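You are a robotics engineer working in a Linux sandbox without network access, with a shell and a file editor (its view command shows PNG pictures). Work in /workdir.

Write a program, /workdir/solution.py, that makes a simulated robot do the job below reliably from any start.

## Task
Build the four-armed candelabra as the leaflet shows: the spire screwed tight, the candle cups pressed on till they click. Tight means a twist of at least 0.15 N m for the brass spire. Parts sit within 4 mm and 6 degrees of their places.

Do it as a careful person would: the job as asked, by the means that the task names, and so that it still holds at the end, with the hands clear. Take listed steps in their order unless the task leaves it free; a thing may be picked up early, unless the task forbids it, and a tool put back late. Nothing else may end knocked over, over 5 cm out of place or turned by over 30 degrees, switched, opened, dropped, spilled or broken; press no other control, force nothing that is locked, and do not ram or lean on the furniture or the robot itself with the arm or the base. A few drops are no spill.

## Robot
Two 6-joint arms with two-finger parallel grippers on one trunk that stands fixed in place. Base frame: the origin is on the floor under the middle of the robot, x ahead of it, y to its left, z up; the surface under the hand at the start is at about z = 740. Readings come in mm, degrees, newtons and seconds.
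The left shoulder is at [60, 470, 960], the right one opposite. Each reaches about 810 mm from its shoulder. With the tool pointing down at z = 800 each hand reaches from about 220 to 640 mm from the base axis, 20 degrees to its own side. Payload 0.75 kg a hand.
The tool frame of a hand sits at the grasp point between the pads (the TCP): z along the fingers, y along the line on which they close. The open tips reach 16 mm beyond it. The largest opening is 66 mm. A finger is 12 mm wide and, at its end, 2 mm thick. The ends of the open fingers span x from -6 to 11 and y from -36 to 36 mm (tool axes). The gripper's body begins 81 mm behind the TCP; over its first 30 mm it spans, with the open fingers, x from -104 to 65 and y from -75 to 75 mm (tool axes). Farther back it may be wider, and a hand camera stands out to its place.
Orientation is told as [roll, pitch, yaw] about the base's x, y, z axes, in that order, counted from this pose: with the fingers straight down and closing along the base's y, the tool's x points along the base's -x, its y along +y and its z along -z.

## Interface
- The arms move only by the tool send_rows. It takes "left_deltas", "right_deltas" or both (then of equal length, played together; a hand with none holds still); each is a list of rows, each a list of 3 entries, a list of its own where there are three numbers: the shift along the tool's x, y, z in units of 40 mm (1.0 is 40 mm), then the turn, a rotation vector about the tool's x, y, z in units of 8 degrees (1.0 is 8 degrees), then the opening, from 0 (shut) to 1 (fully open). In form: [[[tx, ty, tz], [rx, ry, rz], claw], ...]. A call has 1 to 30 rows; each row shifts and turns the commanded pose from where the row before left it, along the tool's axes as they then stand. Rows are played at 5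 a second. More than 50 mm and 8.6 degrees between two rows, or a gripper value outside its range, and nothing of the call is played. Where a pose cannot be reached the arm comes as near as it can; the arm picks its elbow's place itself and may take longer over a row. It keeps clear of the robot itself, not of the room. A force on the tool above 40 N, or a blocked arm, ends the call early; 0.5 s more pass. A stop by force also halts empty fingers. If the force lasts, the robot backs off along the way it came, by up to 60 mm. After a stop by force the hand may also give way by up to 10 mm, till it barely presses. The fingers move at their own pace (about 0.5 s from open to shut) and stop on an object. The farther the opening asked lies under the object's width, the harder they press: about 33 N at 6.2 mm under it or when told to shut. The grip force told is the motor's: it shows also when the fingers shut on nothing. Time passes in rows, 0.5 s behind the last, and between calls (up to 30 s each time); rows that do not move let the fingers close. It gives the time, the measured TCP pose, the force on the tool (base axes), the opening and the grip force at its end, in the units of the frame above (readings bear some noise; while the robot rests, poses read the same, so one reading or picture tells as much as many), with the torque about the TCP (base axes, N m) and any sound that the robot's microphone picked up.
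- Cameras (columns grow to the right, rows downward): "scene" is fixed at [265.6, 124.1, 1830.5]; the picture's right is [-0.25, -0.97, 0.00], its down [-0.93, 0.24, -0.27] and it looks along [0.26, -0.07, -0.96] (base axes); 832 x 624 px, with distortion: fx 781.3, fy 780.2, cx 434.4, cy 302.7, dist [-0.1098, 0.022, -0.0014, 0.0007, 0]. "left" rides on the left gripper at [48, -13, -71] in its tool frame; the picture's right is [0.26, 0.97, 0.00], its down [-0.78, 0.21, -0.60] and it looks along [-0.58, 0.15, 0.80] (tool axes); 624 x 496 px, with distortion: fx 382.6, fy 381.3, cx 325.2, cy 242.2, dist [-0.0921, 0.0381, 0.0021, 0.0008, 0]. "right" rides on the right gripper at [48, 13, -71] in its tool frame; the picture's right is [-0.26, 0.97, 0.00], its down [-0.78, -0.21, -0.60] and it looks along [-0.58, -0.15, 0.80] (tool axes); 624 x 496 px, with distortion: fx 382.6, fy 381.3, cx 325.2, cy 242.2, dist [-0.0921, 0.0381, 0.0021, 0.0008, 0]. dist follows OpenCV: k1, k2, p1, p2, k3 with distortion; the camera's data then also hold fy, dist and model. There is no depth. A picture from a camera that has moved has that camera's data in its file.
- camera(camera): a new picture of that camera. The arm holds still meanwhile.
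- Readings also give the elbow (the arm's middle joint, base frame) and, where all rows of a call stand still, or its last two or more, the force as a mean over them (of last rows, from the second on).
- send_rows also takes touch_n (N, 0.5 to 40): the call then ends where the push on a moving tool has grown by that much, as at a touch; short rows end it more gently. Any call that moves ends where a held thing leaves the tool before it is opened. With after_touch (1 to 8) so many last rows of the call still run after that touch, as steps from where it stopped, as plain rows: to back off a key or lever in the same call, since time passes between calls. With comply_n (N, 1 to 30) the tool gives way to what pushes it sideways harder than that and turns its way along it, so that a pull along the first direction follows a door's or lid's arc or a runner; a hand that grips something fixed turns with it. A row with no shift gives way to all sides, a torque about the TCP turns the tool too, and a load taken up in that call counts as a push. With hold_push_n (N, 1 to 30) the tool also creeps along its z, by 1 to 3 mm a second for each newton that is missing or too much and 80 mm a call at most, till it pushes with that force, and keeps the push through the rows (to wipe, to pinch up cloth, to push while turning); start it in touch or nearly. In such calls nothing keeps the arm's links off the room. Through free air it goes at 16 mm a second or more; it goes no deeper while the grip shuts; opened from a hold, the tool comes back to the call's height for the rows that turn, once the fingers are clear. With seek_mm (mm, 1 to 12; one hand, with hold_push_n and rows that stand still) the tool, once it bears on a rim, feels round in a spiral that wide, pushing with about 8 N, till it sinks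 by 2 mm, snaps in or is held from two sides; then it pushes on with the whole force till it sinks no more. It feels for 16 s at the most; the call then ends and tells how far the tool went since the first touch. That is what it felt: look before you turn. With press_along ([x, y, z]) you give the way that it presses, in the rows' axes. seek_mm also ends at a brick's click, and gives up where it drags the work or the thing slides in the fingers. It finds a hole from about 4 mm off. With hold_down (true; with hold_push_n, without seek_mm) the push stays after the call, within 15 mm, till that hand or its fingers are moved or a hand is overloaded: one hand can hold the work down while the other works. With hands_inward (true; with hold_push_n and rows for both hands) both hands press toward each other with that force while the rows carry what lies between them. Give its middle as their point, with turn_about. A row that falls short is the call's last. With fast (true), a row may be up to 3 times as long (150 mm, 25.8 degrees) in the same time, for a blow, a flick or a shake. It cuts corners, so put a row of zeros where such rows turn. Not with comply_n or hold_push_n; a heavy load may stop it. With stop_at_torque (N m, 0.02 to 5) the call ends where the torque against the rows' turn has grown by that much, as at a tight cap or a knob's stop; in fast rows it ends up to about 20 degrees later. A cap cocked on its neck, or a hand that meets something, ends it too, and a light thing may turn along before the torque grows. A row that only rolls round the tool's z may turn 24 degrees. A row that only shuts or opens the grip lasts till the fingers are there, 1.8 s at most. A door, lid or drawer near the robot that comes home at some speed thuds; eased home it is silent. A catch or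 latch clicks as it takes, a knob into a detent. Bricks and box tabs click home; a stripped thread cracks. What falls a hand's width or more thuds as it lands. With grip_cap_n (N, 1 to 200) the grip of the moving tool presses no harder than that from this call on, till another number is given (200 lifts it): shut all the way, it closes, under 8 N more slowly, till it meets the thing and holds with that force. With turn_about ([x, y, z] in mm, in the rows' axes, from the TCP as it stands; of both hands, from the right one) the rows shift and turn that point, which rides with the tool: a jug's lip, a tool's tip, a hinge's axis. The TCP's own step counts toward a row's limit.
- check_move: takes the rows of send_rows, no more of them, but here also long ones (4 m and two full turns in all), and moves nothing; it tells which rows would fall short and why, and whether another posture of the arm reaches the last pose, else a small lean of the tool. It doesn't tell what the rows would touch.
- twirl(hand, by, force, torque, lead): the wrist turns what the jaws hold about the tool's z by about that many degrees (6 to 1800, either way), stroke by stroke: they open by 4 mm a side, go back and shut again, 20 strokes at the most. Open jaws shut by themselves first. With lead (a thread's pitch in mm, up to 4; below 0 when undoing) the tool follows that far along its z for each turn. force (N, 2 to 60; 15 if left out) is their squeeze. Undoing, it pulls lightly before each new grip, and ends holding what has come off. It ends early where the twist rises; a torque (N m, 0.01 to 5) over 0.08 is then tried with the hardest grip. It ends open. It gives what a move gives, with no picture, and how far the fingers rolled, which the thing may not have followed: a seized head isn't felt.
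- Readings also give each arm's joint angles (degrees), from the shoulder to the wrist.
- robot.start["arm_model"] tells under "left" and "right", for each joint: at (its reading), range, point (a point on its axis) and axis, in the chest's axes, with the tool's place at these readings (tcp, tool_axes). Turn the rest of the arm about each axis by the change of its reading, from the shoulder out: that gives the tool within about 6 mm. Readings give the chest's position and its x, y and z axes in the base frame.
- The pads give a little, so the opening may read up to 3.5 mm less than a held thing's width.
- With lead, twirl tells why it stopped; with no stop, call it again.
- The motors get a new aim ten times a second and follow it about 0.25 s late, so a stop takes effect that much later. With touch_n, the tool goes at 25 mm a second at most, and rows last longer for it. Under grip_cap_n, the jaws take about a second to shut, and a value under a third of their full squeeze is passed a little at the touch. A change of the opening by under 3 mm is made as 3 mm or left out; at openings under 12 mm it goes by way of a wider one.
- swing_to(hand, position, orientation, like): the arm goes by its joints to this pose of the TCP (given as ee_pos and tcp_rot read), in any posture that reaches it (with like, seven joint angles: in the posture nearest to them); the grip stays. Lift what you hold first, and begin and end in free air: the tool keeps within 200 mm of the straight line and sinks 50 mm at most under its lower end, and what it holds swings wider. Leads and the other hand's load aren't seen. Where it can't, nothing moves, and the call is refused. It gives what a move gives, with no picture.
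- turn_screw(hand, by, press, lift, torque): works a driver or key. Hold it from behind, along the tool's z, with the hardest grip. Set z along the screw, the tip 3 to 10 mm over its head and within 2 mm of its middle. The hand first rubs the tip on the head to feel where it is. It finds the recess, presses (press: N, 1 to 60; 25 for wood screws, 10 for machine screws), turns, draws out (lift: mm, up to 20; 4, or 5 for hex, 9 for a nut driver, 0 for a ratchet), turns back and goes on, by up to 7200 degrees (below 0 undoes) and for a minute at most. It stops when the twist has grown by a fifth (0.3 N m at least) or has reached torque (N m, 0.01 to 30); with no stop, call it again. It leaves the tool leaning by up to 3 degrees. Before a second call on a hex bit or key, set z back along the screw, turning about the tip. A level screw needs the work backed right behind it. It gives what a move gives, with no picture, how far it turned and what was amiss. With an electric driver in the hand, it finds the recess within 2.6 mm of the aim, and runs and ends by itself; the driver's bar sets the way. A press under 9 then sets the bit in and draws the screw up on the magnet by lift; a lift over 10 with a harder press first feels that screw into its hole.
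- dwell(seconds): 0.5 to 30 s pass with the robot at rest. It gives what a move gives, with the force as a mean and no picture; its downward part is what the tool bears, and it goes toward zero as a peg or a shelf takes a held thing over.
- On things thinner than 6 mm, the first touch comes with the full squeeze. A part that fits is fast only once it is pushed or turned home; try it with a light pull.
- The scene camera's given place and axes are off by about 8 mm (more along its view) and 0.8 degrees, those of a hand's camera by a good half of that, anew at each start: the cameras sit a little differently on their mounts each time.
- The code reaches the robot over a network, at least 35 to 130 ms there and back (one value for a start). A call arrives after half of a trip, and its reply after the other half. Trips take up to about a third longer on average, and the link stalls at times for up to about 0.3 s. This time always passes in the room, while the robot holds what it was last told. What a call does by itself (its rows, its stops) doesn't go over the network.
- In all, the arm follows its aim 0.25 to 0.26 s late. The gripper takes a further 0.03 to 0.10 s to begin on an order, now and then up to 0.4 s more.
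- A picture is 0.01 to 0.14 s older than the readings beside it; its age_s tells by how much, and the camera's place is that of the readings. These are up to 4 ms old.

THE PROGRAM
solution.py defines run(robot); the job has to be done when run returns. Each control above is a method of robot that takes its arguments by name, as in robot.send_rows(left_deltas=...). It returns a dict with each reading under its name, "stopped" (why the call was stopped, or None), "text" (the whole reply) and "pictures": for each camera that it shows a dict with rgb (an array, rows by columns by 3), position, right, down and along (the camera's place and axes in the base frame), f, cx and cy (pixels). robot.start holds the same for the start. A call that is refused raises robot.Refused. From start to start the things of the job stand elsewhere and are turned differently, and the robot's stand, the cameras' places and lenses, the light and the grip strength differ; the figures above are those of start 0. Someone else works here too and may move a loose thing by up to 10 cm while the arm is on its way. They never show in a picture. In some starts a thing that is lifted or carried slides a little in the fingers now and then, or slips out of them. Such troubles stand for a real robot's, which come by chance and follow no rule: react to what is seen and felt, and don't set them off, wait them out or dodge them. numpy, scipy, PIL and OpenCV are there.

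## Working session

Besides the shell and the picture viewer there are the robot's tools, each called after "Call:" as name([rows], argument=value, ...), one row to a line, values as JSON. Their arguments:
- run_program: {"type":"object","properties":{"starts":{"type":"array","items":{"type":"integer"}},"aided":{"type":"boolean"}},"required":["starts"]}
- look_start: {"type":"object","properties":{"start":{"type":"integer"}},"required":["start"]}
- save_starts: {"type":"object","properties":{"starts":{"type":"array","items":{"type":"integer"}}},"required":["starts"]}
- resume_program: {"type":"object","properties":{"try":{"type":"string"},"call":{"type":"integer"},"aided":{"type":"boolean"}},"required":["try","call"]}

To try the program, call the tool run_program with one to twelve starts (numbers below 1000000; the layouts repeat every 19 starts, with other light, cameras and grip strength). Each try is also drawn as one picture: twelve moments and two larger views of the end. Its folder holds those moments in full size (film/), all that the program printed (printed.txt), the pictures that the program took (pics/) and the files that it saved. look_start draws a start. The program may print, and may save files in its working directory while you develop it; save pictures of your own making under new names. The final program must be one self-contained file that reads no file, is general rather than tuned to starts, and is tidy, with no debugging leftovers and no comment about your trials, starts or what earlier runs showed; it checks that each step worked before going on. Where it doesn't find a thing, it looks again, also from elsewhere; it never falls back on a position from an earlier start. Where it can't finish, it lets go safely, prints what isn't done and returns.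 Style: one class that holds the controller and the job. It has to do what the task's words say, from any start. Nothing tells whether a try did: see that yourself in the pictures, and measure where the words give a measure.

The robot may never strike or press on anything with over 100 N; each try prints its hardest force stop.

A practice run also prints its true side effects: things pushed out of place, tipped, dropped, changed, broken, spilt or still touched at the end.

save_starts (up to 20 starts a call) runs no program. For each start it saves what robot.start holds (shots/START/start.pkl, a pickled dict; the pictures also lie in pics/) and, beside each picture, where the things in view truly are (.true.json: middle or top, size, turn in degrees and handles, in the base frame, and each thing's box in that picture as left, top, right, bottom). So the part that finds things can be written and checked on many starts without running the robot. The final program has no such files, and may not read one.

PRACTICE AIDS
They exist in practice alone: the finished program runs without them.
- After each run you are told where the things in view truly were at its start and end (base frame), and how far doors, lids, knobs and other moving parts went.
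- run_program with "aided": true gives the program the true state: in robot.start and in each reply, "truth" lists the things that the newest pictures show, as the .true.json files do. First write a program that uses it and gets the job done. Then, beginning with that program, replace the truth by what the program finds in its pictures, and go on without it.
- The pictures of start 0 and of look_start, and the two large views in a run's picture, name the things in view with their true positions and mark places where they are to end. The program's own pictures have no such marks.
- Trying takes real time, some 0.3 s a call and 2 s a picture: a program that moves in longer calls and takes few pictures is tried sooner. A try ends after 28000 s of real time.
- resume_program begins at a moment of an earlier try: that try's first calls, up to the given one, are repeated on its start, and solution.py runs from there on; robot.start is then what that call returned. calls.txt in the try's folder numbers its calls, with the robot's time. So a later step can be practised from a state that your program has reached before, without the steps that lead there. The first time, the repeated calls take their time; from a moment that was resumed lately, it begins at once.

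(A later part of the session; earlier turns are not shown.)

```bash
cd /workdir; wc -l src/*.py dev/harness.py; cat src/a_kin.py src/b_cam.py src/c_shape.py
```

```text
   157 src/a_kin.py
   110 src/b_cam.py
    96 src/c_shape.py
    39 src/c_sparts.py
   212 src/d_fit.py
   215 src/e_find.py
   188 src/f_room.py
   230 src/m_ctl.py
   229 src/n_plan.py
   545 src/o_job.py
     4 src/z_run.py
   141 dev/harness.py
  2166 total
"""Builds the four-armed candelabra with two soft arms and three cameras.

The robot first calibrates its joints and cameras from its own pictures. It then finds the
parts by fitting their outlines to the pictures, and assembles them in the leaflet's order.
Lengths are in mm, angles in radians; a pose is a 4 x 4 matrix in the base frame.
"""
from copy import copy
from functools import cache, partial
from types import SimpleNamespace

import cv2
import numpy as np
from scipy import ndimage, sparse
from scipy.interpolate import CubicSpline
from scipy.spatial import ConvexHull, cKDTree
from scipy.spatial.transform import Rotation

rad, invert = np.radians, np.linalg.inv
HANDS = ("left", "right")
SIDE = {"left": -1, "right": 1}
OTHER = {"left": "right", "right": "left"}
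UP = np.array([0.0, 0.0, 1.0])
TABLE = 740.0
OPEN = 66.0

# ---------------------------------------------------------------- poses


def unit(v):
    v = np.asarray(v, float)
    return v / np.maximum(np.linalg.norm(v, axis=-1, keepdims=True), 1e-12)


def norm(v):
    return np.linalg.norm(v, axis=-1)


def turn(axis, angle):
    """Poses that turn about the x (0), y (1) or z (2) axis."""
    angle = np.asarray(angle, float)
    out = np.tile(np.eye(4), angle.shape + (1, 1))
    i, j = (axis + 1) % 3, (axis + 2) % 3
    out[..., i, i] = out[..., j, j] = np.cos(angle)
    out[..., j, i] = np.sin(angle)
    out[..., i, j] = -np.sin(angle)
    return out


def shift(x, y, z):
    x, y, z = np.broadcast_arrays(x, y, z)
    out = np.tile(np.eye(4), x.shape + (1, 1))
    out[..., :3, 3] = np.stack([x, y, z], -1)
    return out


def pose_of(rotation, place):
    out = shift(*place)
    out[:3, :3] = rotation
    return out


def facing(z, x, place):
    """The pose with this z axis whose x axis is nearest to x."""
    z = unit(z)
    x = unit(x - z * np.dot(x, z))
    return pose_of(np.column_stack([x, np.cross(z, x), z]), place)


def carry(pose, points):
    return points @ np.swapaxes(pose[..., :3, :3], -1, -2) + pose[..., None, :3, 3]


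def nudged(pose, step):
    """The pose shifted by step[:3] and turned about its origin by step[3:], in base axes."""
    return pose_of(Rotation.from_rotvec(step[3:]).as_matrix() @ pose[:3, :3], pose[:3, 3] + step[:3])


def step_between(start, end):
    spin = Rotation.from_matrix(end[:3, :3] @ start[:3, :3].T).as_rotvec()
    return np.r_[end[:3, 3] - start[:3, 3], spin]


def angle_between(a, b):
    return np.arccos(np.clip(np.sum(unit(a) * unit(b), -1), -1, 1))


# ---------------------------------------------------------------- the arms

UPPER_ARM, ELBOW_CRANK, FOREARM, HAND_LENGTH = 305.9, rad(11.23), 300.0, 199.75
JOINT_MIN = rad([-170, -100, 16, -171, 8, -171])
JOINT_MAX = rad([170, 69.5, 174, 171, 122, 171])
FINGERS_DOWN = np.diag([-1.0, 1.0, -1.0])


def shoulder(hand):
    return np.array([60.0, -470.0 * SIDE[hand], 960.0])


def links(hand, q):
    """Poses of the elbow, the wrist and the tool for joint angles q (..., 6)."""
    q, s = np.asarray(q, float), SIDE[hand]
    crank = shift(UPPER_ARM * np.sin(ELBOW_CRANK), 0, UPPER_ARM * np.cos(ELBOW_CRANK))
    elbow = shift(*shoulder(hand)) @ turn(2, s * q[..., 0]) @ turn(1, q[..., 1]) @ crank
    elbow = elbow @ turn(1, q[..., 2] - np.pi / 2)
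    wrist = elbow @ shift(FOREARM, 0, 0) @ turn(0, s * q[..., 3])
    tool = wrist @ turn(1, q[..., 4]) @ turn(0, s * q[..., 5]) @ shift(HAND_LENGTH, 0, 0)
    return elbow, wrist, tool @ turn(1, np.pi / 2)


def forward(hand, q):
    return links(hand, q)[2]


def inverse(hand, tool):
    """Joint angles for tool poses, with the wrist bent forward; NaN beyond the arm's length."""
    s = SIDE[hand]
    w = tool[..., :3, 3] - HAND_LENGTH * tool[..., :3, 2] - shoulder(hand)
    bearing, r, d = np.arctan2(w[..., 1], w[..., 0]), norm(w[..., :2]), norm(w)
    with np.errstate(invalid="ignore"):
        at_shoulder = np.arccos((UPPER_ARM**2 + d**2 - FOREARM**2) / (2 * UPPER_ARM * d))
        at_elbow = np.arccos((UPPER_ARM**2 + FOREARM**2 - d**2) / (2 * UPPER_ARM * FOREARM))
    q2 = np.arctan2(r, w[..., 2]) - at_shoulder - ELBOW_CRANK
    q3 = np.pi - at_elbow + ELBOW_CRANK
    m = turn(1, np.pi / 2 - q2 - q3) @ turn(2, -bearing) @ tool @ turn(1, -np.pi / 2)
    q4, q6 = np.arctan2(m[..., 1, 0], -m[..., 2, 0]), np.arctan2(m[..., 0, 1], m[..., 0, 2])
    q5 = np.arccos(np.clip(m[..., 0, 0], -1, 1))
    return np.stack([s * bearing, q2, q3, s * q4, q5, s * q6], -1)


def jacobian(hand, q):
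    """How the tool's place and turn follow each joint (6 x 6)."""
    tool, moved = forward(hand, q), forward(hand, q + 1e-5 * np.eye(6))
    return np.column_stack([step_between(tool, m) for m in moved]) / 1e-5


def gravity_torque(hand, q, load=0.0):
    """Rough torque on each joint, in N m, of the arm's own weight and of so many kg at the tool."""
    def energy(angles):
        elbow, wrist, tool = links(hand, angles)
        gripper = tool[..., 2, 3] - 110 * tool[..., 2, 2] - 8 * tool[..., 2, 0]
        return 9.81e-3 * (0.83 * elbow[..., 2, 3] + 0.48 * wrist[..., 2, 3] + 0.7 * gripper + load * tool[..., 2, 3])
    q = np.asarray(q, float)[..., None, :]
    return (energy(q) - energy(q + 1e-4 * np.eye(6))) / 1e-4


def read_pose(reply, hand):
    spin = Rotation.from_euler("xyz", reply[hand + "_tcp_rot"], degrees=True).as_matrix()
    return pose_of(spin @ FINGERS_DOWN, reply[hand + "_ee_pos"])


def read_joints(reply, hand):
    """Motor angles, refined beyond their rounding by the finer reading of the tool's place."""
    q = rad(np.delete(reply[hand + "_joint angles"], 2))
    weight = 1 / np.r_[[0.07] * 3, rad([0.04] * 9)]
    lever = np.vstack([jacobian(hand, q), np.eye(6)])
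    miss = np.r_[step_between(forward(hand, q), read_pose(reply, hand)), np.zeros(6)]
    return q + np.linalg.lstsq(lever * weight[:, None], miss * weight, rcond=None)[0]


# ---------------------------------------------------------------- cameras and calibration


def project(view, points):
    """Pixels and depths of points in the base frame."""
    local = (points - view.pose[:3, 3]) @ view.pose[:3, :3]
    depth = local[..., 2]
    x, y = (np.clip(local[..., i] / np.maximum(depth, 1.0), -1.5, 1.5) for i in (0, 1))
    k1, k2, p1, p2, k3 = view.dist
    r2 = x * x + y * y
    gain = 1 + r2 * (k1 + r2 * (k2 + r2 * k3))
    u = x * gain + 2 * p1 * x * y + p2 * (r2 + 2 * x * x)
    v = y * gain + 2 * p2 * x * y + p1 * (r2 + 2 * y * y)
    return np.stack([u * view.lens[0, 0] + view.lens[0, 2], v * view.lens[1, 1] + view.lens[1, 2]], -1), depth


def undistort(view, pixels):
    pixels = np.asarray(pixels, float).reshape(-1, 1, 2)
    return cv2.undistortPointsIter(pixels, view.lens, view.dist, None, None, (3, 30, 1e-9))[:, 0]


def told_camera_pose(picture):
    return facing(np.array(picture["along"]), np.array(picture["right"]), picture["position"])


def keypoints(view):
    grey = cv2.cvtColor(view.rgb, cv2.COLOR_RGB2GRAY)
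    marks, codes = cv2.SIFT_create(1500, contrastThreshold=0.012).detectAndCompute(grey, None)
    pixels = np.array([m.pt for m in marks]) - 0.25
    return pixels, undistort(view, pixels), np.sqrt(codes / codes.sum(1, keepdims=True))


def feature_tracks(views):
    """Marks seen in several views: view index, track index and ideal image point of each sighting."""
    marks = [keypoints(v) for v in views]
    first = np.cumsum([0] + [len(m[0]) for m in marks])
    pairs = []
    for i, (pixels_a, rays_a, codes_a) in enumerate(marks):
        for j, (pixels_b, rays_b, codes_b) in enumerate(marks[:i]):
            likeness = codes_a @ codes_b.T
            a, b = np.arange(len(codes_a)), likeness.argmax(1)
            mutual, best = likeness.argmax(0)[b] == a, likeness[a, b]
            likeness[a, b] = 0
            keep = mutual & (1 - best < 0.6 * (1 - likeness.max(1))) & (norm(pixels_a - pixels_b[b]) > 3)
            a, b = a[keep], b[keep]
            if len(a) < 16:
                continue
            _, fits = cv2.findEssentialMat(rays_a[a], rays_b[b], np.eye(3), cv2.RANSAC, 0.999, 0.002)
            if fits is not None and fits.sum() >= 14:
                pairs.append(np.c_[a + first[i], b + first[j]][fits[:, 0] > 0])
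    pairs = np.concatenate(pairs)
    graph = sparse.coo_matrix((np.ones(len(pairs)), pairs.T), (first[-1],) * 2)
    track = sparse.csgraph.connected_components(graph, directed=False)[1]
    view = np.repeat(np.arange(len(views)), np.diff(first))
    sightings = np.bincount(track)
    distinct = np.bincount(np.unique(np.c_[track, view], axis=0)[:, 0])
    keep = ((sightings >= 2) & (sightings == distinct))[track]
    rays = np.concatenate([m[1] for m in marks])
    return view[keep], np.unique(track[keep], return_inverse=True)[1], rays[keep]


def adjust_bundle(views, cameras_at, spread):
    """Finds the errors (of this prior spread) under which cameras_at(errors) makes the views agree.

    Returns the errors, their covariance, the marks' places and each view's count of sightings."""
    view, track, rays = feature_tracks(views)
    count, size, focal = len(views), len(spread), np.array([v.lens[0, 0] for v in views])[view]
    errors, jitter = np.zeros(size), np.zeros((count, 6))
    prior = 1 / np.r_[spread, np.tile(np.r_[[0.25] * 3, rad([0.05] * 3)], count)] ** 2
    poses = cameras_at(errors)
    sight = unit(np.einsum("nij,nj->ni", poses[view, :3, :3], np.c_[rays, np.ones(len(rays))]))
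    across = np.eye(3) - sight[:, :, None] * sight[:, None]
    normal, pull = np.tile(1e-3 * np.eye(3), (track.max() + 1, 1, 1)), np.tile([0.65, 0, 0.78], (track.max() + 1, 1))
    np.add.at(normal, track, across)
    np.add.at(pull, track, np.einsum("nij,nj->ni", across, poses[view, :3, 3]))
    places = np.linalg.solve(normal, pull[..., None])[..., 0]
    rows = np.arange(len(view) + 1)
    for sweep in range(36):
        bare = cameras_at(errors)
        if sweep % 6 == 0:
            lever = np.column_stack([np.ravel([step_between(a, b) for a, b in zip(bare, cameras_at(errors + e))])
                                     for e in 1e-5 * np.eye(size)]) / 1e-5
            lever = np.hstack([lever, np.eye(6 * count)])
        poses = np.array([nudged(p, j) for p, j in zip(bare, jitter)])[view]
        offset = places[track] - poses[:, :3, 3]
        local = np.einsum("nji,nj->ni", poses[:, :3, :3], offset)
        depth = np.maximum(local[:, 2:], 30)
        miss = (local[:, :2] / depth - rays) * focal[:, None]
        weight = 1 / (0.35 * np.sqrt(1 + (norm(miss) / max(0.5, 30 * 0.8**sweep)) ** 2))
        slope = np.concatenate([np.tile(np.eye(2), (len(view), 1, 1)), -(local[:, :2] / depth)[..., None]], 2)
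        by_place = slope @ np.swapaxes(poses[:, :3, :3], 1, 2) * (focal * weight / depth[:, 0])[:, None, None]
        by_camera = np.concatenate([-by_place, np.cross(by_place, offset[:, None])], 2)
        miss_weighted = (miss * weight[:, None]).ravel()
        cam = sparse.bsr_matrix((by_camera, view, rows), (2 * len(view), 6 * count)).tocsr()
        mark = sparse.bsr_matrix((by_place, track, rows), (2 * len(view), places.size)).tocsr()
        normal = np.tile(2e-4 * np.eye(3), (len(places), 1, 1))
        np.add.at(normal, track, np.swapaxes(by_place, 1, 2) @ by_place)
        loose = sparse.bsr_matrix((np.linalg.inv(normal), np.arange(len(places)), np.arange(len(places) + 1)))
        tie, mark_pull = cam.T @ mark, mark.T @ miss_weighted
        stiffness = lever.T @ (cam.T @ cam - tie @ loose @ tie.T).toarray() @ lever + np.diag(prior)
        pull = lever.T @ (cam.T @ miss_weighted - tie @ (loose @ mark_pull)) + prior * np.r_[errors, jitter.ravel()]
        step = -np.linalg.solve(stiffness, pull)
        errors, jitter = errors + step[:size], jitter + step[size:].reshape(-1, 6)
        places = places - (loose @ (mark_pull + tie.T @ (lever @ step))).reshape(-1, 3)
    good = norm(miss) < 1
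    sure = np.bincount(track[good], minlength=len(places)) >= 3
    return SimpleNamespace(errors=errors, covariance=np.linalg.inv(stiffness)[:size, :size], marks=places[sure],
                           sightings=np.bincount(view[good], minlength=count), jitter=jitter)


# ---------------------------------------------------------------- shapes of the parts

GRAIN = 0.9


def lattice(*axes):
    return np.stack(np.meshgrid(*axes, indexing="ij"), -1).reshape(-1, len(axes))


def skin(rings, square=False, grain=GRAIN):
    """Surface points and normals of rings: centre (3), axis (3), radius, radial and axial normal."""
    count = 4 * (1.7 * rings[:, 6] / grain + 1).astype(int)
    angle = np.concatenate([2 * np.pi * (np.arange(n) + 0.5) / n for n in count])[:, None]
    rings = np.repeat(rings, count, 0)
    spoke = out = np.cos(angle) * np.cross([0, 1, 0], rings[:, 3:6]) + np.sin(angle) * [0, 1, 0]
    if square:
        spoke = spoke / np.abs(spoke).max(1, keepdims=True)
        out = np.trunc(spoke)
    return rings[:, :3] + rings[:, 6:7] * spoke, rings[:, 7:8] * out + rings[:, 8:9] * rings[:, 3:6]


def turned(profile, at=(0, 0, 0), square=False):
    """A round or square solid from its outline (radius, height, radius, ...), from the bottom up."""
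    def rings_of(places, normals):
        return np.c_[np.outer(places[:, 1], UP) + at, np.tile(UP, (len(places), 1)), places[:, 0], normals]

    profile = np.reshape(profile, (-1, 2)).astype(float)
    sides = np.diff(profile, axis=0)
    outward = unit(sides) @ [[0, -1], [1, 0]]
    count = (norm(sides) / GRAIN).astype(int) + 1
    places = np.concatenate([np.linspace(a, a + d, 2 * n + 1)[1::2] for a, d, n in zip(profile, sides, count)])
    rings = rings_of(places, np.repeat(outward, count, 0))
    convex = np.sum(sides[1:] * outward[:-1], 1) < 0
    corners, before = skin(rings_of(profile[1:-1], outward[:-1])[convex], square)
    creases = [np.c_[corners, before, skin(rings_of(profile[1:-1], outward[1:])[convex], square)[1]]]
    walls = rings[rings[:, 7] > 0.2]
    for x, y in [(1, 1), (1, -1), (-1, 1), (-1, -1)] * square:
        faces = [np.outer(walls[:, 7], way) + np.outer(walls[:, 8], UP) for way in ([x, 0, 0], [0, y, 0])]
        creases.append(np.hstack([walls[:, :3] + np.outer(walls[:, 6], [x, y, 0])] + faces))
    return SimpleNamespace(skin=np.hstack(skin(rings, square)), creases=np.vstack(creases),
                           rings=walls[:0] if square else walls)


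def tube(path, radius):
    """A bent rod through these (x, z) points."""
    path = np.insert(np.reshape(path, (-1, 2)), 1, 0, axis=1).astype(float)
    along = np.r_[0, np.cumsum(norm(np.diff(path, axis=0)))]
    curve, marks = CubicSpline(along, path), np.arange(0, along[-1], GRAIN)
    rings = np.c_[curve(marks), unit(curve(marks, 1)), np.tile([radius, 1, 0], (len(marks), 1))]
    return SimpleNamespace(skin=np.hstack(skin(rings)), creases=np.zeros((0, 9)), rings=rings)


def bar(low, high, grain=GRAIN):
    """A box between two corners."""
    points = lattice(*[np.linspace(a, b, int((b - a) / grain) + 2) for a, b in zip(low, high)])
    out = (points == high).astype(float) - (points == low)
    faces = np.abs(out).sum(1)
    edges = out[faces == 2]
    first = edges * (np.abs(edges).cumsum(1) == 1)
    return SimpleNamespace(skin=np.c_[points, unit(out)][faces > 0], rings=np.zeros((0, 9)),
                           creases=np.c_[points[faces == 2], first, edges - first])


def moved(piece, pose):
    def move(table):
        turned_columns = [table[:, i:i + 3] @ pose[:3, :3].T for i in range(3, min(table.shape[1], 9), 3)]
        return np.hstack([carry(pose, table[:, :3])] + turned_columns)
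    return SimpleNamespace(skin=move(piece.skin), creases=move(piece.creases),
                           rings=np.c_[move(piece.rings[:, :6]), piece.rings[:, 6:]])


def cropped(piece, centre, radius):
    return SimpleNamespace(**{key: table[norm(table[:, :3] - centre) < radius] for key, table in vars(piece).items()})


def thinned(points, spacing):
    return points[np.sort(np.unique(np.floor(points[:, :3] / spacing) @ [1e8, 1e4, 1], return_index=True)[1])]


def solid(pieces, folds=1, rod=False):
    """Joins pieces. It looks the same after so many turns about z (0: round), and may have the steel rod on z.

    The core lies just under the skin and tells what the solid hides."""
    shape = SimpleNamespace(**{key: np.vstack([getattr(p, key) for p in pieces]) for key in ("skin", "creases", "rings")},
                            folds=folds, rod=rod)
    shape.core = thinned(shape.skin[:, :3] - 1.3 * shape.skin[:, 3:], 0.9).astype(np.float32)
    shape.cloud, shape.screen = thinned(shape.skin, 2.5), thinned(shape.core, 2.0)
    shape.inner = (shape.cloud[:, :3] - 2 * shape.cloud[:, 3:])[::len(shape.cloud) // 120 + 1]
    low, high = shape.cloud[:, :3].min(0), shape.cloud[:, :3].max(0)
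    shape.middle = (low + high) / 2
    shape.reach = norm(shape.cloud[:, :3] - shape.middle).max()
    return shape
```

```bash
cd /workdir; cat src/c_sparts.py src/d_fit.py
```

```text
SOCKET, PIN, TENON = 29.0, 72.0, 22.0
QUARTERS = turn(2, np.arange(4) * np.pi / 2)
TRAY_HALF, FELT, RIM = np.array([120.3, 360.3]), 12.0, 7.2
RACK_PLACE, RACK_HOLES = shift(-10, 250, 46), (-75, -25, 25, 75)
PEGS = [(85, -140 - 60 * i, 3, 12) for i in range(4)] + [(95, 90, 3, 12), (90, 150, 4, 12), (75, 235, 4, 14), (80, 320, 4, 14)] \
    + [(x, y, 6, 15) for x in (-80, 5) for y in (-190, -280)]


def make_tray():
    (x, y), pegs = TRAY_HALF, [turned([r, 0, r, h, 0, h], (x, y, FELT)) for x, y, r, h in PEGS]
    rims = [bar((x - RIM, -y, 0), (x, y, FELT), 2), bar((-x, y - RIM, 0), (x, y, FELT), 2)]
    return solid(rims + [moved(rim, QUARTERS[2]) for rim in rims] + pegs + [moved(SHAPES["rack"], RACK_PLACE)])


def make_shapes():
    def hole(x, y, z, half):
        return turned([half + 1, z, half, z, half, z - 1], (x, y, 0), square=True)

    socket = [turned([0, 0, 9.4, 0, 9.4, 26.7, 0, 26.7], (SOCKET, 0, 0)), hole(SOCKET, 0, 26.7, 4.2), bar((12, -3, 6), (20.5, 3, 22.5))]
    return dict(
        rack=solid([bar((-12, -95, -32), (12, 95, 0), 1.2)] + [hole(0, y, 0, 4.4) for y in RACK_HOLES], folds=2),
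        foot=solid([turned([0, 0, 62.5, 0, 62.5, 6, 61.5, 8.5, 55, 11, 45, 18, 28, 25, 15.5, 29.5, 15.3, 34, 0, 34]),
                    turned([3.5, 34, 3.5, 164, 2.4, 171], square=True), turned([3, 169, 3, 186, 0, 186])], folds=4, rod=True),
        stem=solid([turned([5, 1, 5, 0, 14, 0, 14.3, 3, 10.8, 5.8, 10.1, 9.7, 15.3, 15, 18, 21.3, 18.7, 27.7, 17, 34.8, 12.9, 45.8,
                            9.8, 55, 9.8, 59, 12.6, 63.5, 13.4, 66, 5, 66, 5, 65])], folds=0),
        hub=solid([turned([0, 0, 12.4, 0, 12.4, 40, 0, 40]), hole(0, 0, 40, 3.7)]
                  + [moved(piece, quarter) for quarter in QUARTERS for piece in socket], folds=4),
        knop=solid([turned([4.9, 1, 4.9, 0, 12, 0, 12, 3, 9.7, 5.5, 13.2, 12, 14.3, 17, 13.2, 22, 9.7, 28.5, 12, 31, 12, 34,
                            4.9, 34, 4.9, 33])], folds=0),
        spire=solid([turned([3.4, 1, 3.4, 0, 11.2, 0, 11.2, 14, 6.3, 19.7, 9.3, 26.3, 8.5, 29, 4.2, 36, 2.9, 46, 0.7, 58, 0, 58])],
                    folds=0),
        arm=solid([turned([0, -22, 3.1, -22, 4, -20.5, 4, 0], square=True),
                   turned([0, 0, 7, 0, 7, 3.5, 6.5, 5.5, 6.5, 20.4, 4.4, 25, 1.5, 27.7, 0, 27.7]),
                   tube([6, 14.8, 16, 18.1, 25, 14.1, 30.1, 6.6, 33.9, -2, 41.2, -11.6, 52, -15, 62.4, -11.2, 69.5, -3.7, 72, 4.7], 3.5),
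                   turned([3.5, 4.7, 6.7, 9, 6.8, 20, 9.4, 24, 9.4, 24.6, 3.5, 24.6, 3.5, 42, 1.3, 45.4, 0, 45.4], (PIN, 0, 0))],
                  folds=1),
        pan=solid([turned([4.3, 1, 4.3, 0, 10, 0, 18, 3, 24.1, 8.5, 24.1, 9, 18, 5, 7.9, 3, 7.9, 10, 4.3, 10, 4.3, 9])], folds=0),
        cup=solid([turned([4.5, 1, 4.5, 0, 8.8, 0, 8.8, 3.6, 6.9, 7, 7.6, 12.2, 12.4, 16.5, 12.7, 33.3, 15.6, 37.3, 15.6, 38, 11.6, 38,
                           10.3, 33, 10, 19, 0, 19])], folds=0))


# ---------------------------------------------------------------- the robot's own shape


def block(*slices):
    """A convex block through rectangles (z, x from, x to, y from, y to): its planes and its surface."""
    corners = np.array([[x, y, s[0]] for s in slices for x in s[1:3] for y in s[3:5]], float)
    hull = ConvexHull(corners)
    a, b = (w.ravel() for w in np.meshgrid(*[np.linspace(0, 1, 120)] * 2))
    surface = np.concatenate(np.c_[a, b, 1 - a - b][a + b <= 1] @ corners[hull.simplices])
    return SimpleNamespace(planes=np.unique(hull.equations.round(6), axis=0).astype(np.float32), corners=corners,
                           surface=np.vstack([corners, surface]))


FINGER_SLICES = np.array([[15.5, -1.5, 8, 0, 2.2], [-35, -22, 22, 3.5, 25], [-52, -29, 30, 5, 28], [-75, -23, 23, 5, 31]])
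FINGERS = block(*FINGER_SLICES), block(*FINGER_SLICES * [1, 1, 1, -1, -1])
GRIPPER = (block([-73, -30, 30, -78, 78], [-105, -30, 30, -78, 78]),
           block([-84, -40, 30, -30, 30], [-228, -32, 32, -32, 32]),
           block([-95, -122, -40, -30, 30], [-143, -122, -40, -30, 30]),
           block([-68, 42, 60, -24, 24], [-82, 28, 67, -26, 26], [-96, 28, 60, -24, 24]))
FOREARM_BLOCK = block([-35, -FOREARM, 20, -36, 36], [45, -FOREARM, 20, -36, 36])
UPPER_BLOCK = block([-45, -UPPER_ARM, 35, -48, 48], [45, -UPPER_ARM, 35, -48, 48])


def hand_blocks(tool, gap):
    return [(f, tool @ shift(0, side * gap / 2, 0)) for f, side in zip(FINGERS, (1, -1))] + [(b, tool) for b in GRIPPER]


def arm_blocks(hand, q, gap):
    """The blocks of one arm, each with its pose."""
    elbow, wrist, tool = links(hand, q)
    upper = elbow @ turn(1, ELBOW_CRANK - np.asarray(q)[..., 2])
    return hand_blocks(tool, gap) + [(FOREARM_BLOCK, wrist), (UPPER_BLOCK, upper)]


def behind_blocks(eye, points, blocks, margin):
    """Which points these blocks hide from the eye."""
    hidden = np.zeros(len(points), bool)
    for shape, pose in blocks:
        normals = shape.planes[:, :3] @ pose[:3, :3].T
        height = normals @ (eye - pose[:3, 3]) + shape.planes[:, 3] - margin
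        slope = (points - eye) @ normals.T + 1e-9
        enter = np.where(slope < 0, -height / slope, 0).max(1)
        hidden |= (enter < np.where(slope > 0, -height / slope, 1).min(1)) & (enter > 0) & (enter < 1)
    return hidden


def behind_points(eye, points, cover, cell):
    """Which points a cloud that is dense on cells of this size hides from the eye."""
    way = points.mean(0) - eye
    frame = facing(way, np.array([0.31, 0.52, 0.79]), eye)[:3, :3].astype(np.float32)
    a, b = (points - eye) @ frame, (cover - eye.astype(np.float32)) @ frame
    cells_a, cells_b = (np.floor(p[:, :2] * (norm(way) / cell / np.maximum(p[:, 2:], 20))).astype(int) for p in (a, b))
    low, size = cells_a.min(0) - 1, np.ptp(cells_a, axis=0) + 3
    nearest = np.full(size[0] * size[1], np.inf, np.float32)
    np.minimum.at(nearest, np.clip(cells_b - low, 0, size - 1) @ [size[1], 1], b[:, 2])
    return nearest[(cells_a - low) @ [size[1], 1]] < a[:, 2] - 1.5 * cell


def in_sight(view, points, cover=None, margin=1.0):
    """Which points lie in the picture, hidden neither by the robot nor by the covering cloud."""
    pixels, depth = project(view, points)
    seen = (depth > 30) & np.all((pixels > 4) & (pixels < np.array(view.rgb.shape[1::-1]) - 5), 1)
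    if seen.any():
        seen[seen] = ~behind_blocks(view.pose[:3, 3], points[seen], view.blocks, margin)
    if seen.any() and cover is not None and len(cover):
        seen[seen] = ~behind_points(view.pose[:3, 3], points[seen], cover, 3.0)
    return seen


# ---------------------------------------------------------------- fitting outlines


def outline(shape, eye, budget):
    """Edge points seen from the eye (in the shape's frame), the way across each, and which bound the brass."""
    centre, axis, (radius, radial, axial) = shape.rings[:, :3], shape.rings[:, 3:6], shape.rings[:, 6:].T
    height = np.sum((eye - centre) * axis, 1)
    toward = eye - centre - height[:, None] * axis
    cosine = (radial * radius - axial * height) / (radial * norm(toward) + 1e-9)
    sine, valid = np.sqrt(1 - np.clip(cosine, -1, 1) ** 2), np.abs(cosine) < 1
    points, across = [], []
    for side in (1, -1):
        spoke = cosine[:, None] * unit(toward) + side * sine[:, None] * np.cross(axis, unit(toward))
        points.append((centre + radius[:, None] * spoke)[valid])
        across.append((radial[:, None] * spoke + axial[:, None] * axis)[valid])
    place, first, second = shape.creases[:, :3], shape.creases[:, 3:6], shape.creases[:, 6:]
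    front_a, front_b = (np.einsum("ij,ij->i", eye - place, n) > 0 for n in (first, second))
    outer = front_a ^ front_b
    keep = outer | (front_a & (np.einsum("ij,ij->i", first, second) < 0.5))
    way = unit(np.cross(np.cross(first[keep], second[keep]), eye - place[keep]))
    across.append(way * np.sign(np.sum(way * (first + second)[keep], 1, keepdims=True)))
    points, across = np.vstack(points + [place[keep]]), np.vstack(across)
    outer = np.r_[np.ones(2 * valid.sum(), bool), outer[keep]] & ~(shape.rod & (norm(points[:, :2]) < 5.2) & (points[:, 2] < 187))
    pick = np.flatnonzero(~behind_points(eye, points, shape.core, 1.1))
    pick = pick[::len(pick) // budget + 1]
    return points[pick], across[pick], outer[pick]


def sample(image, pixels):
    return cv2.remap(image, pixels.astype(np.float32), None, cv2.INTER_LINEAR, borderMode=cv2.BORDER_REPLICATE)


def find_edges(view, shape, pose, span, cover, budget):
    """Searches the picture across the shape's edges, up to span mm to each side."""
    eye = view.pose[:3, 3]
    points, across, outer = outline(shape, carry(invert(pose), eye[None])[0], budget)
    points, across = carry(pose, points), across @ pose[:3, :3].T
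    seen = in_sight(view, points, cover)
    if seen.sum() < 6:
        return None
    points, across, outer = points[seen], across[seen], outer[seen]
    pixels, depth = project(view, points)
    step = project(view, points + 0.1 * across)[0] - pixels
    pixel = 0.1 / norm(step)
    count = int(np.clip(span / pixel.mean(), 2, 30)) + 2
    offsets = np.arange(-count, count + 1.0)
    lines = sample(colour_maps(view), pixels[:, None] + offsets[:, None] * unit(step)[:, None])
    change = lines[:, 2:] - lines[:, :-2]
    strength = norm(change[..., :3])
    left, top, right = strength[:, :-2], strength[:, 1:-1], strength[:, 2:]
    place = offsets[2:-2] + np.clip(0.5 * (left - right) / (left + right - 2 * top - 1e-6), -0.5, 0.5)
    merit = (top >= left) * (top > right) * top**2 / (top**2 + (0.25 * lines[:, 2:-2, 0] + 2) ** 2)
    brass_inside = np.abs(lines[:, :-4, 3]) - np.abs(lines[:, 4:, 3])
    merit *= np.where(outer[:, None], np.clip(0.6 + brass_inside, 0.15, 1), 0.6)
    return SimpleNamespace(points=points, across=across, pixel=pixel, place=place * pixel[:, None], merit=merit)


def belief(shape, pose, spread, pivot=None):
    """A shape's likely pose, and how far it may be off (mm, radians) along and about the pivot's axes."""
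    pivot = pose @ shift(*shape.middle) if pivot is None else pivot
    return SimpleNamespace(shape=shape, pose=pose, pivot=pivot, on_pivot=invert(pivot) @ pose, motion=np.eye(4),
                           spread=np.repeat(spread, 6 // len(spread)), support=0.0, count=0, views=[])


def fit(beliefs, views, spans, cover, slacks=None, budget=220):
    """Refines the poses till the shapes' edges lie on the pictures' edges.

    Each camera may be out of place by its slack. Each belief gets its support, the share of its
    edge points that found an edge, and its doubt, the covariance of its motion. Returns the first."""
    views, first_view = [copy(v) for v in views], 6 * len(beliefs)
    prior = 1 / np.concatenate([b.spread for b in beliefs] + [np.repeat(slacks or [0.2] * len(views), 3)]) ** 2
    offsets, stiffness = np.zeros((len(views), 3)), np.diag(prior)
    for span in spans:
        found = []
        for i, b in enumerate(beliefs):
            screen = np.vstack([cover] + [carry(o.pose, o.shape.screen) for o in beliefs if o is not b]).astype(np.float32)
            for j, view in enumerate(views):
                edges = find_edges(view, b.shape, b.pose, span, screen, budget)
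                if edges:
                    across, arm = edges.across @ b.pivot[:3, :3], carry(invert(b.pivot), edges.points) - b.motion[:3, 3]
                    edges.lever, edges.owner = np.zeros((len(arm), len(prior))), np.full(len(arm), i)
                    edges.lever[:, 6 * i:6 * i + 6] = np.c_[across, np.cross(arm, across)]
                    edges.lever[:, first_view + 3 * j:first_view + 3 * j + 3] = -edges.across
                    found.append(edges)
        if not found:
            break
        width = max(e.place.shape[1] for e in found)
        place, merit = (np.vstack([np.pad(getattr(e, key), ((0, 0), (0, width - e.place.shape[1]))) for e in found])
                        for key in ("place", "merit"))
        pixel, lever, owner = (np.concatenate([getattr(e, key) for e in found]) for key in ("pixel", "lever", "owner"))
        strayed = np.concatenate([step_between(np.eye(4), b.motion) for b in beliefs] + [offsets.ravel()])
        rows, step, noise = np.arange(len(pixel)), np.zeros(len(prior)), np.hypot(0.6 * pixel, 0.2)
        for leeway in span * np.array([0.6, 0.4, 0.3, 0.2, 0.12, 0.06, 0]):
            miss = place - (lever @ step)[:, None]
            chance = merit / (1 + (miss / np.hypot(noise, leeway)[:, None]) ** 2 / 2) ** 2
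            best = chance.argmax(1)
            weight = chance[rows, best] / (8 * noise**2)
            stiffness = lever.T @ (lever * weight[:, None]) + np.diag(prior)
            step = np.linalg.solve(stiffness, lever.T @ (weight * place[rows, best]) - prior * strayed)
        for i, b in enumerate(beliefs):
            b.motion, b.count = nudged(b.motion, step[6 * i:6 * i + 6]), np.sum(owner == i)
            b.pose, b.support = b.pivot @ b.motion @ b.on_pivot, chance[owner == i].max(1).sum() / max(b.count, 1)
        for view, offset, more in zip(views, offsets, step[first_view:].reshape(-1, 3)):
            offset += more
            view.pose = shift(*more) @ view.pose
    for i, b in enumerate(beliefs):
        b.doubt, b.views = np.linalg.inv(stiffness)[6 * i:6 * i + 6, 6 * i:6 * i + 6], views
    return beliefs[0]


CONTRASTS = np.array([[0.2, 0.2, 0.2], [0, 2, -2], [2, -2, 0]])


def colour_ratios(rgb):
    """Logarithmic brightness, warmth (red over green) and yellowness (green over blue)."""
    red, green, blue = np.moveaxis(np.log(cv2.GaussianBlur(rgb.astype(np.float32), (0, 0), 0.7) + 6), 2, 0)
    return (red + green + blue) / 3, red - green, green - blue


def colour_cast(views):
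    """A camera's cast, from how the wooden table looks to it."""
    _, warm, yellow = colour_ratios(np.vstack([v.rgb[::3, ::3] for v in views]))
    wood = (np.abs(warm - 0.22) < 0.1) & (np.abs(yellow - 0.2) < 0.1)
    return float(np.median(warm[wood])) - 0.21, float(np.median(yellow[wood])) - 0.2


def colour_maps(view):
    """Per pixel: three colour measures for edges, and how much it looks like brass (1) or copper (-1)."""
    if not view.maps:
        bright, warm, yellow = colour_ratios(view.rgb)
        warm, yellow = warm - view.cast[0], yellow - view.cast[1]
        border = np.interp(warm, [-0.5, -0.25, -0.08, -0.02, 0.03, 0.12, 0.2, 0.3, 0.45],
                           [0.4, 0.35, 0.28, 0.12, 0.12, 0.28, 0.37, 0.44, 0.7])
        brass = np.clip(0.5 + (yellow - border) / 0.07, 0, 1) * np.clip((bright - 3.2) * 2, 0, 1)
        brass = np.maximum(brass, 0.5 * (view.rgb.min(2) > 235))
        copper = np.clip((warm - 0.2 - 0.35 * np.maximum(yellow, 0.2)) / 0.06, 0, 1) * np.clip((bright - 3.2) * 2, 0, 1)
        disc = cv2.getStructuringElement(cv2.MORPH_ELLIPSE, (11, 11))
        brass = np.where(bright > 4.9, cv2.morphologyEx(brass, cv2.MORPH_CLOSE, disc), brass)
        contrast = cv2.transform(cv2.GaussianBlur(view.rgb.astype(np.float32), (0, 0), 0.7), CONTRASTS)
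        view.maps.append(np.dstack([contrast, brass - copper]).astype(np.float32))
    return view.maps[0]
```

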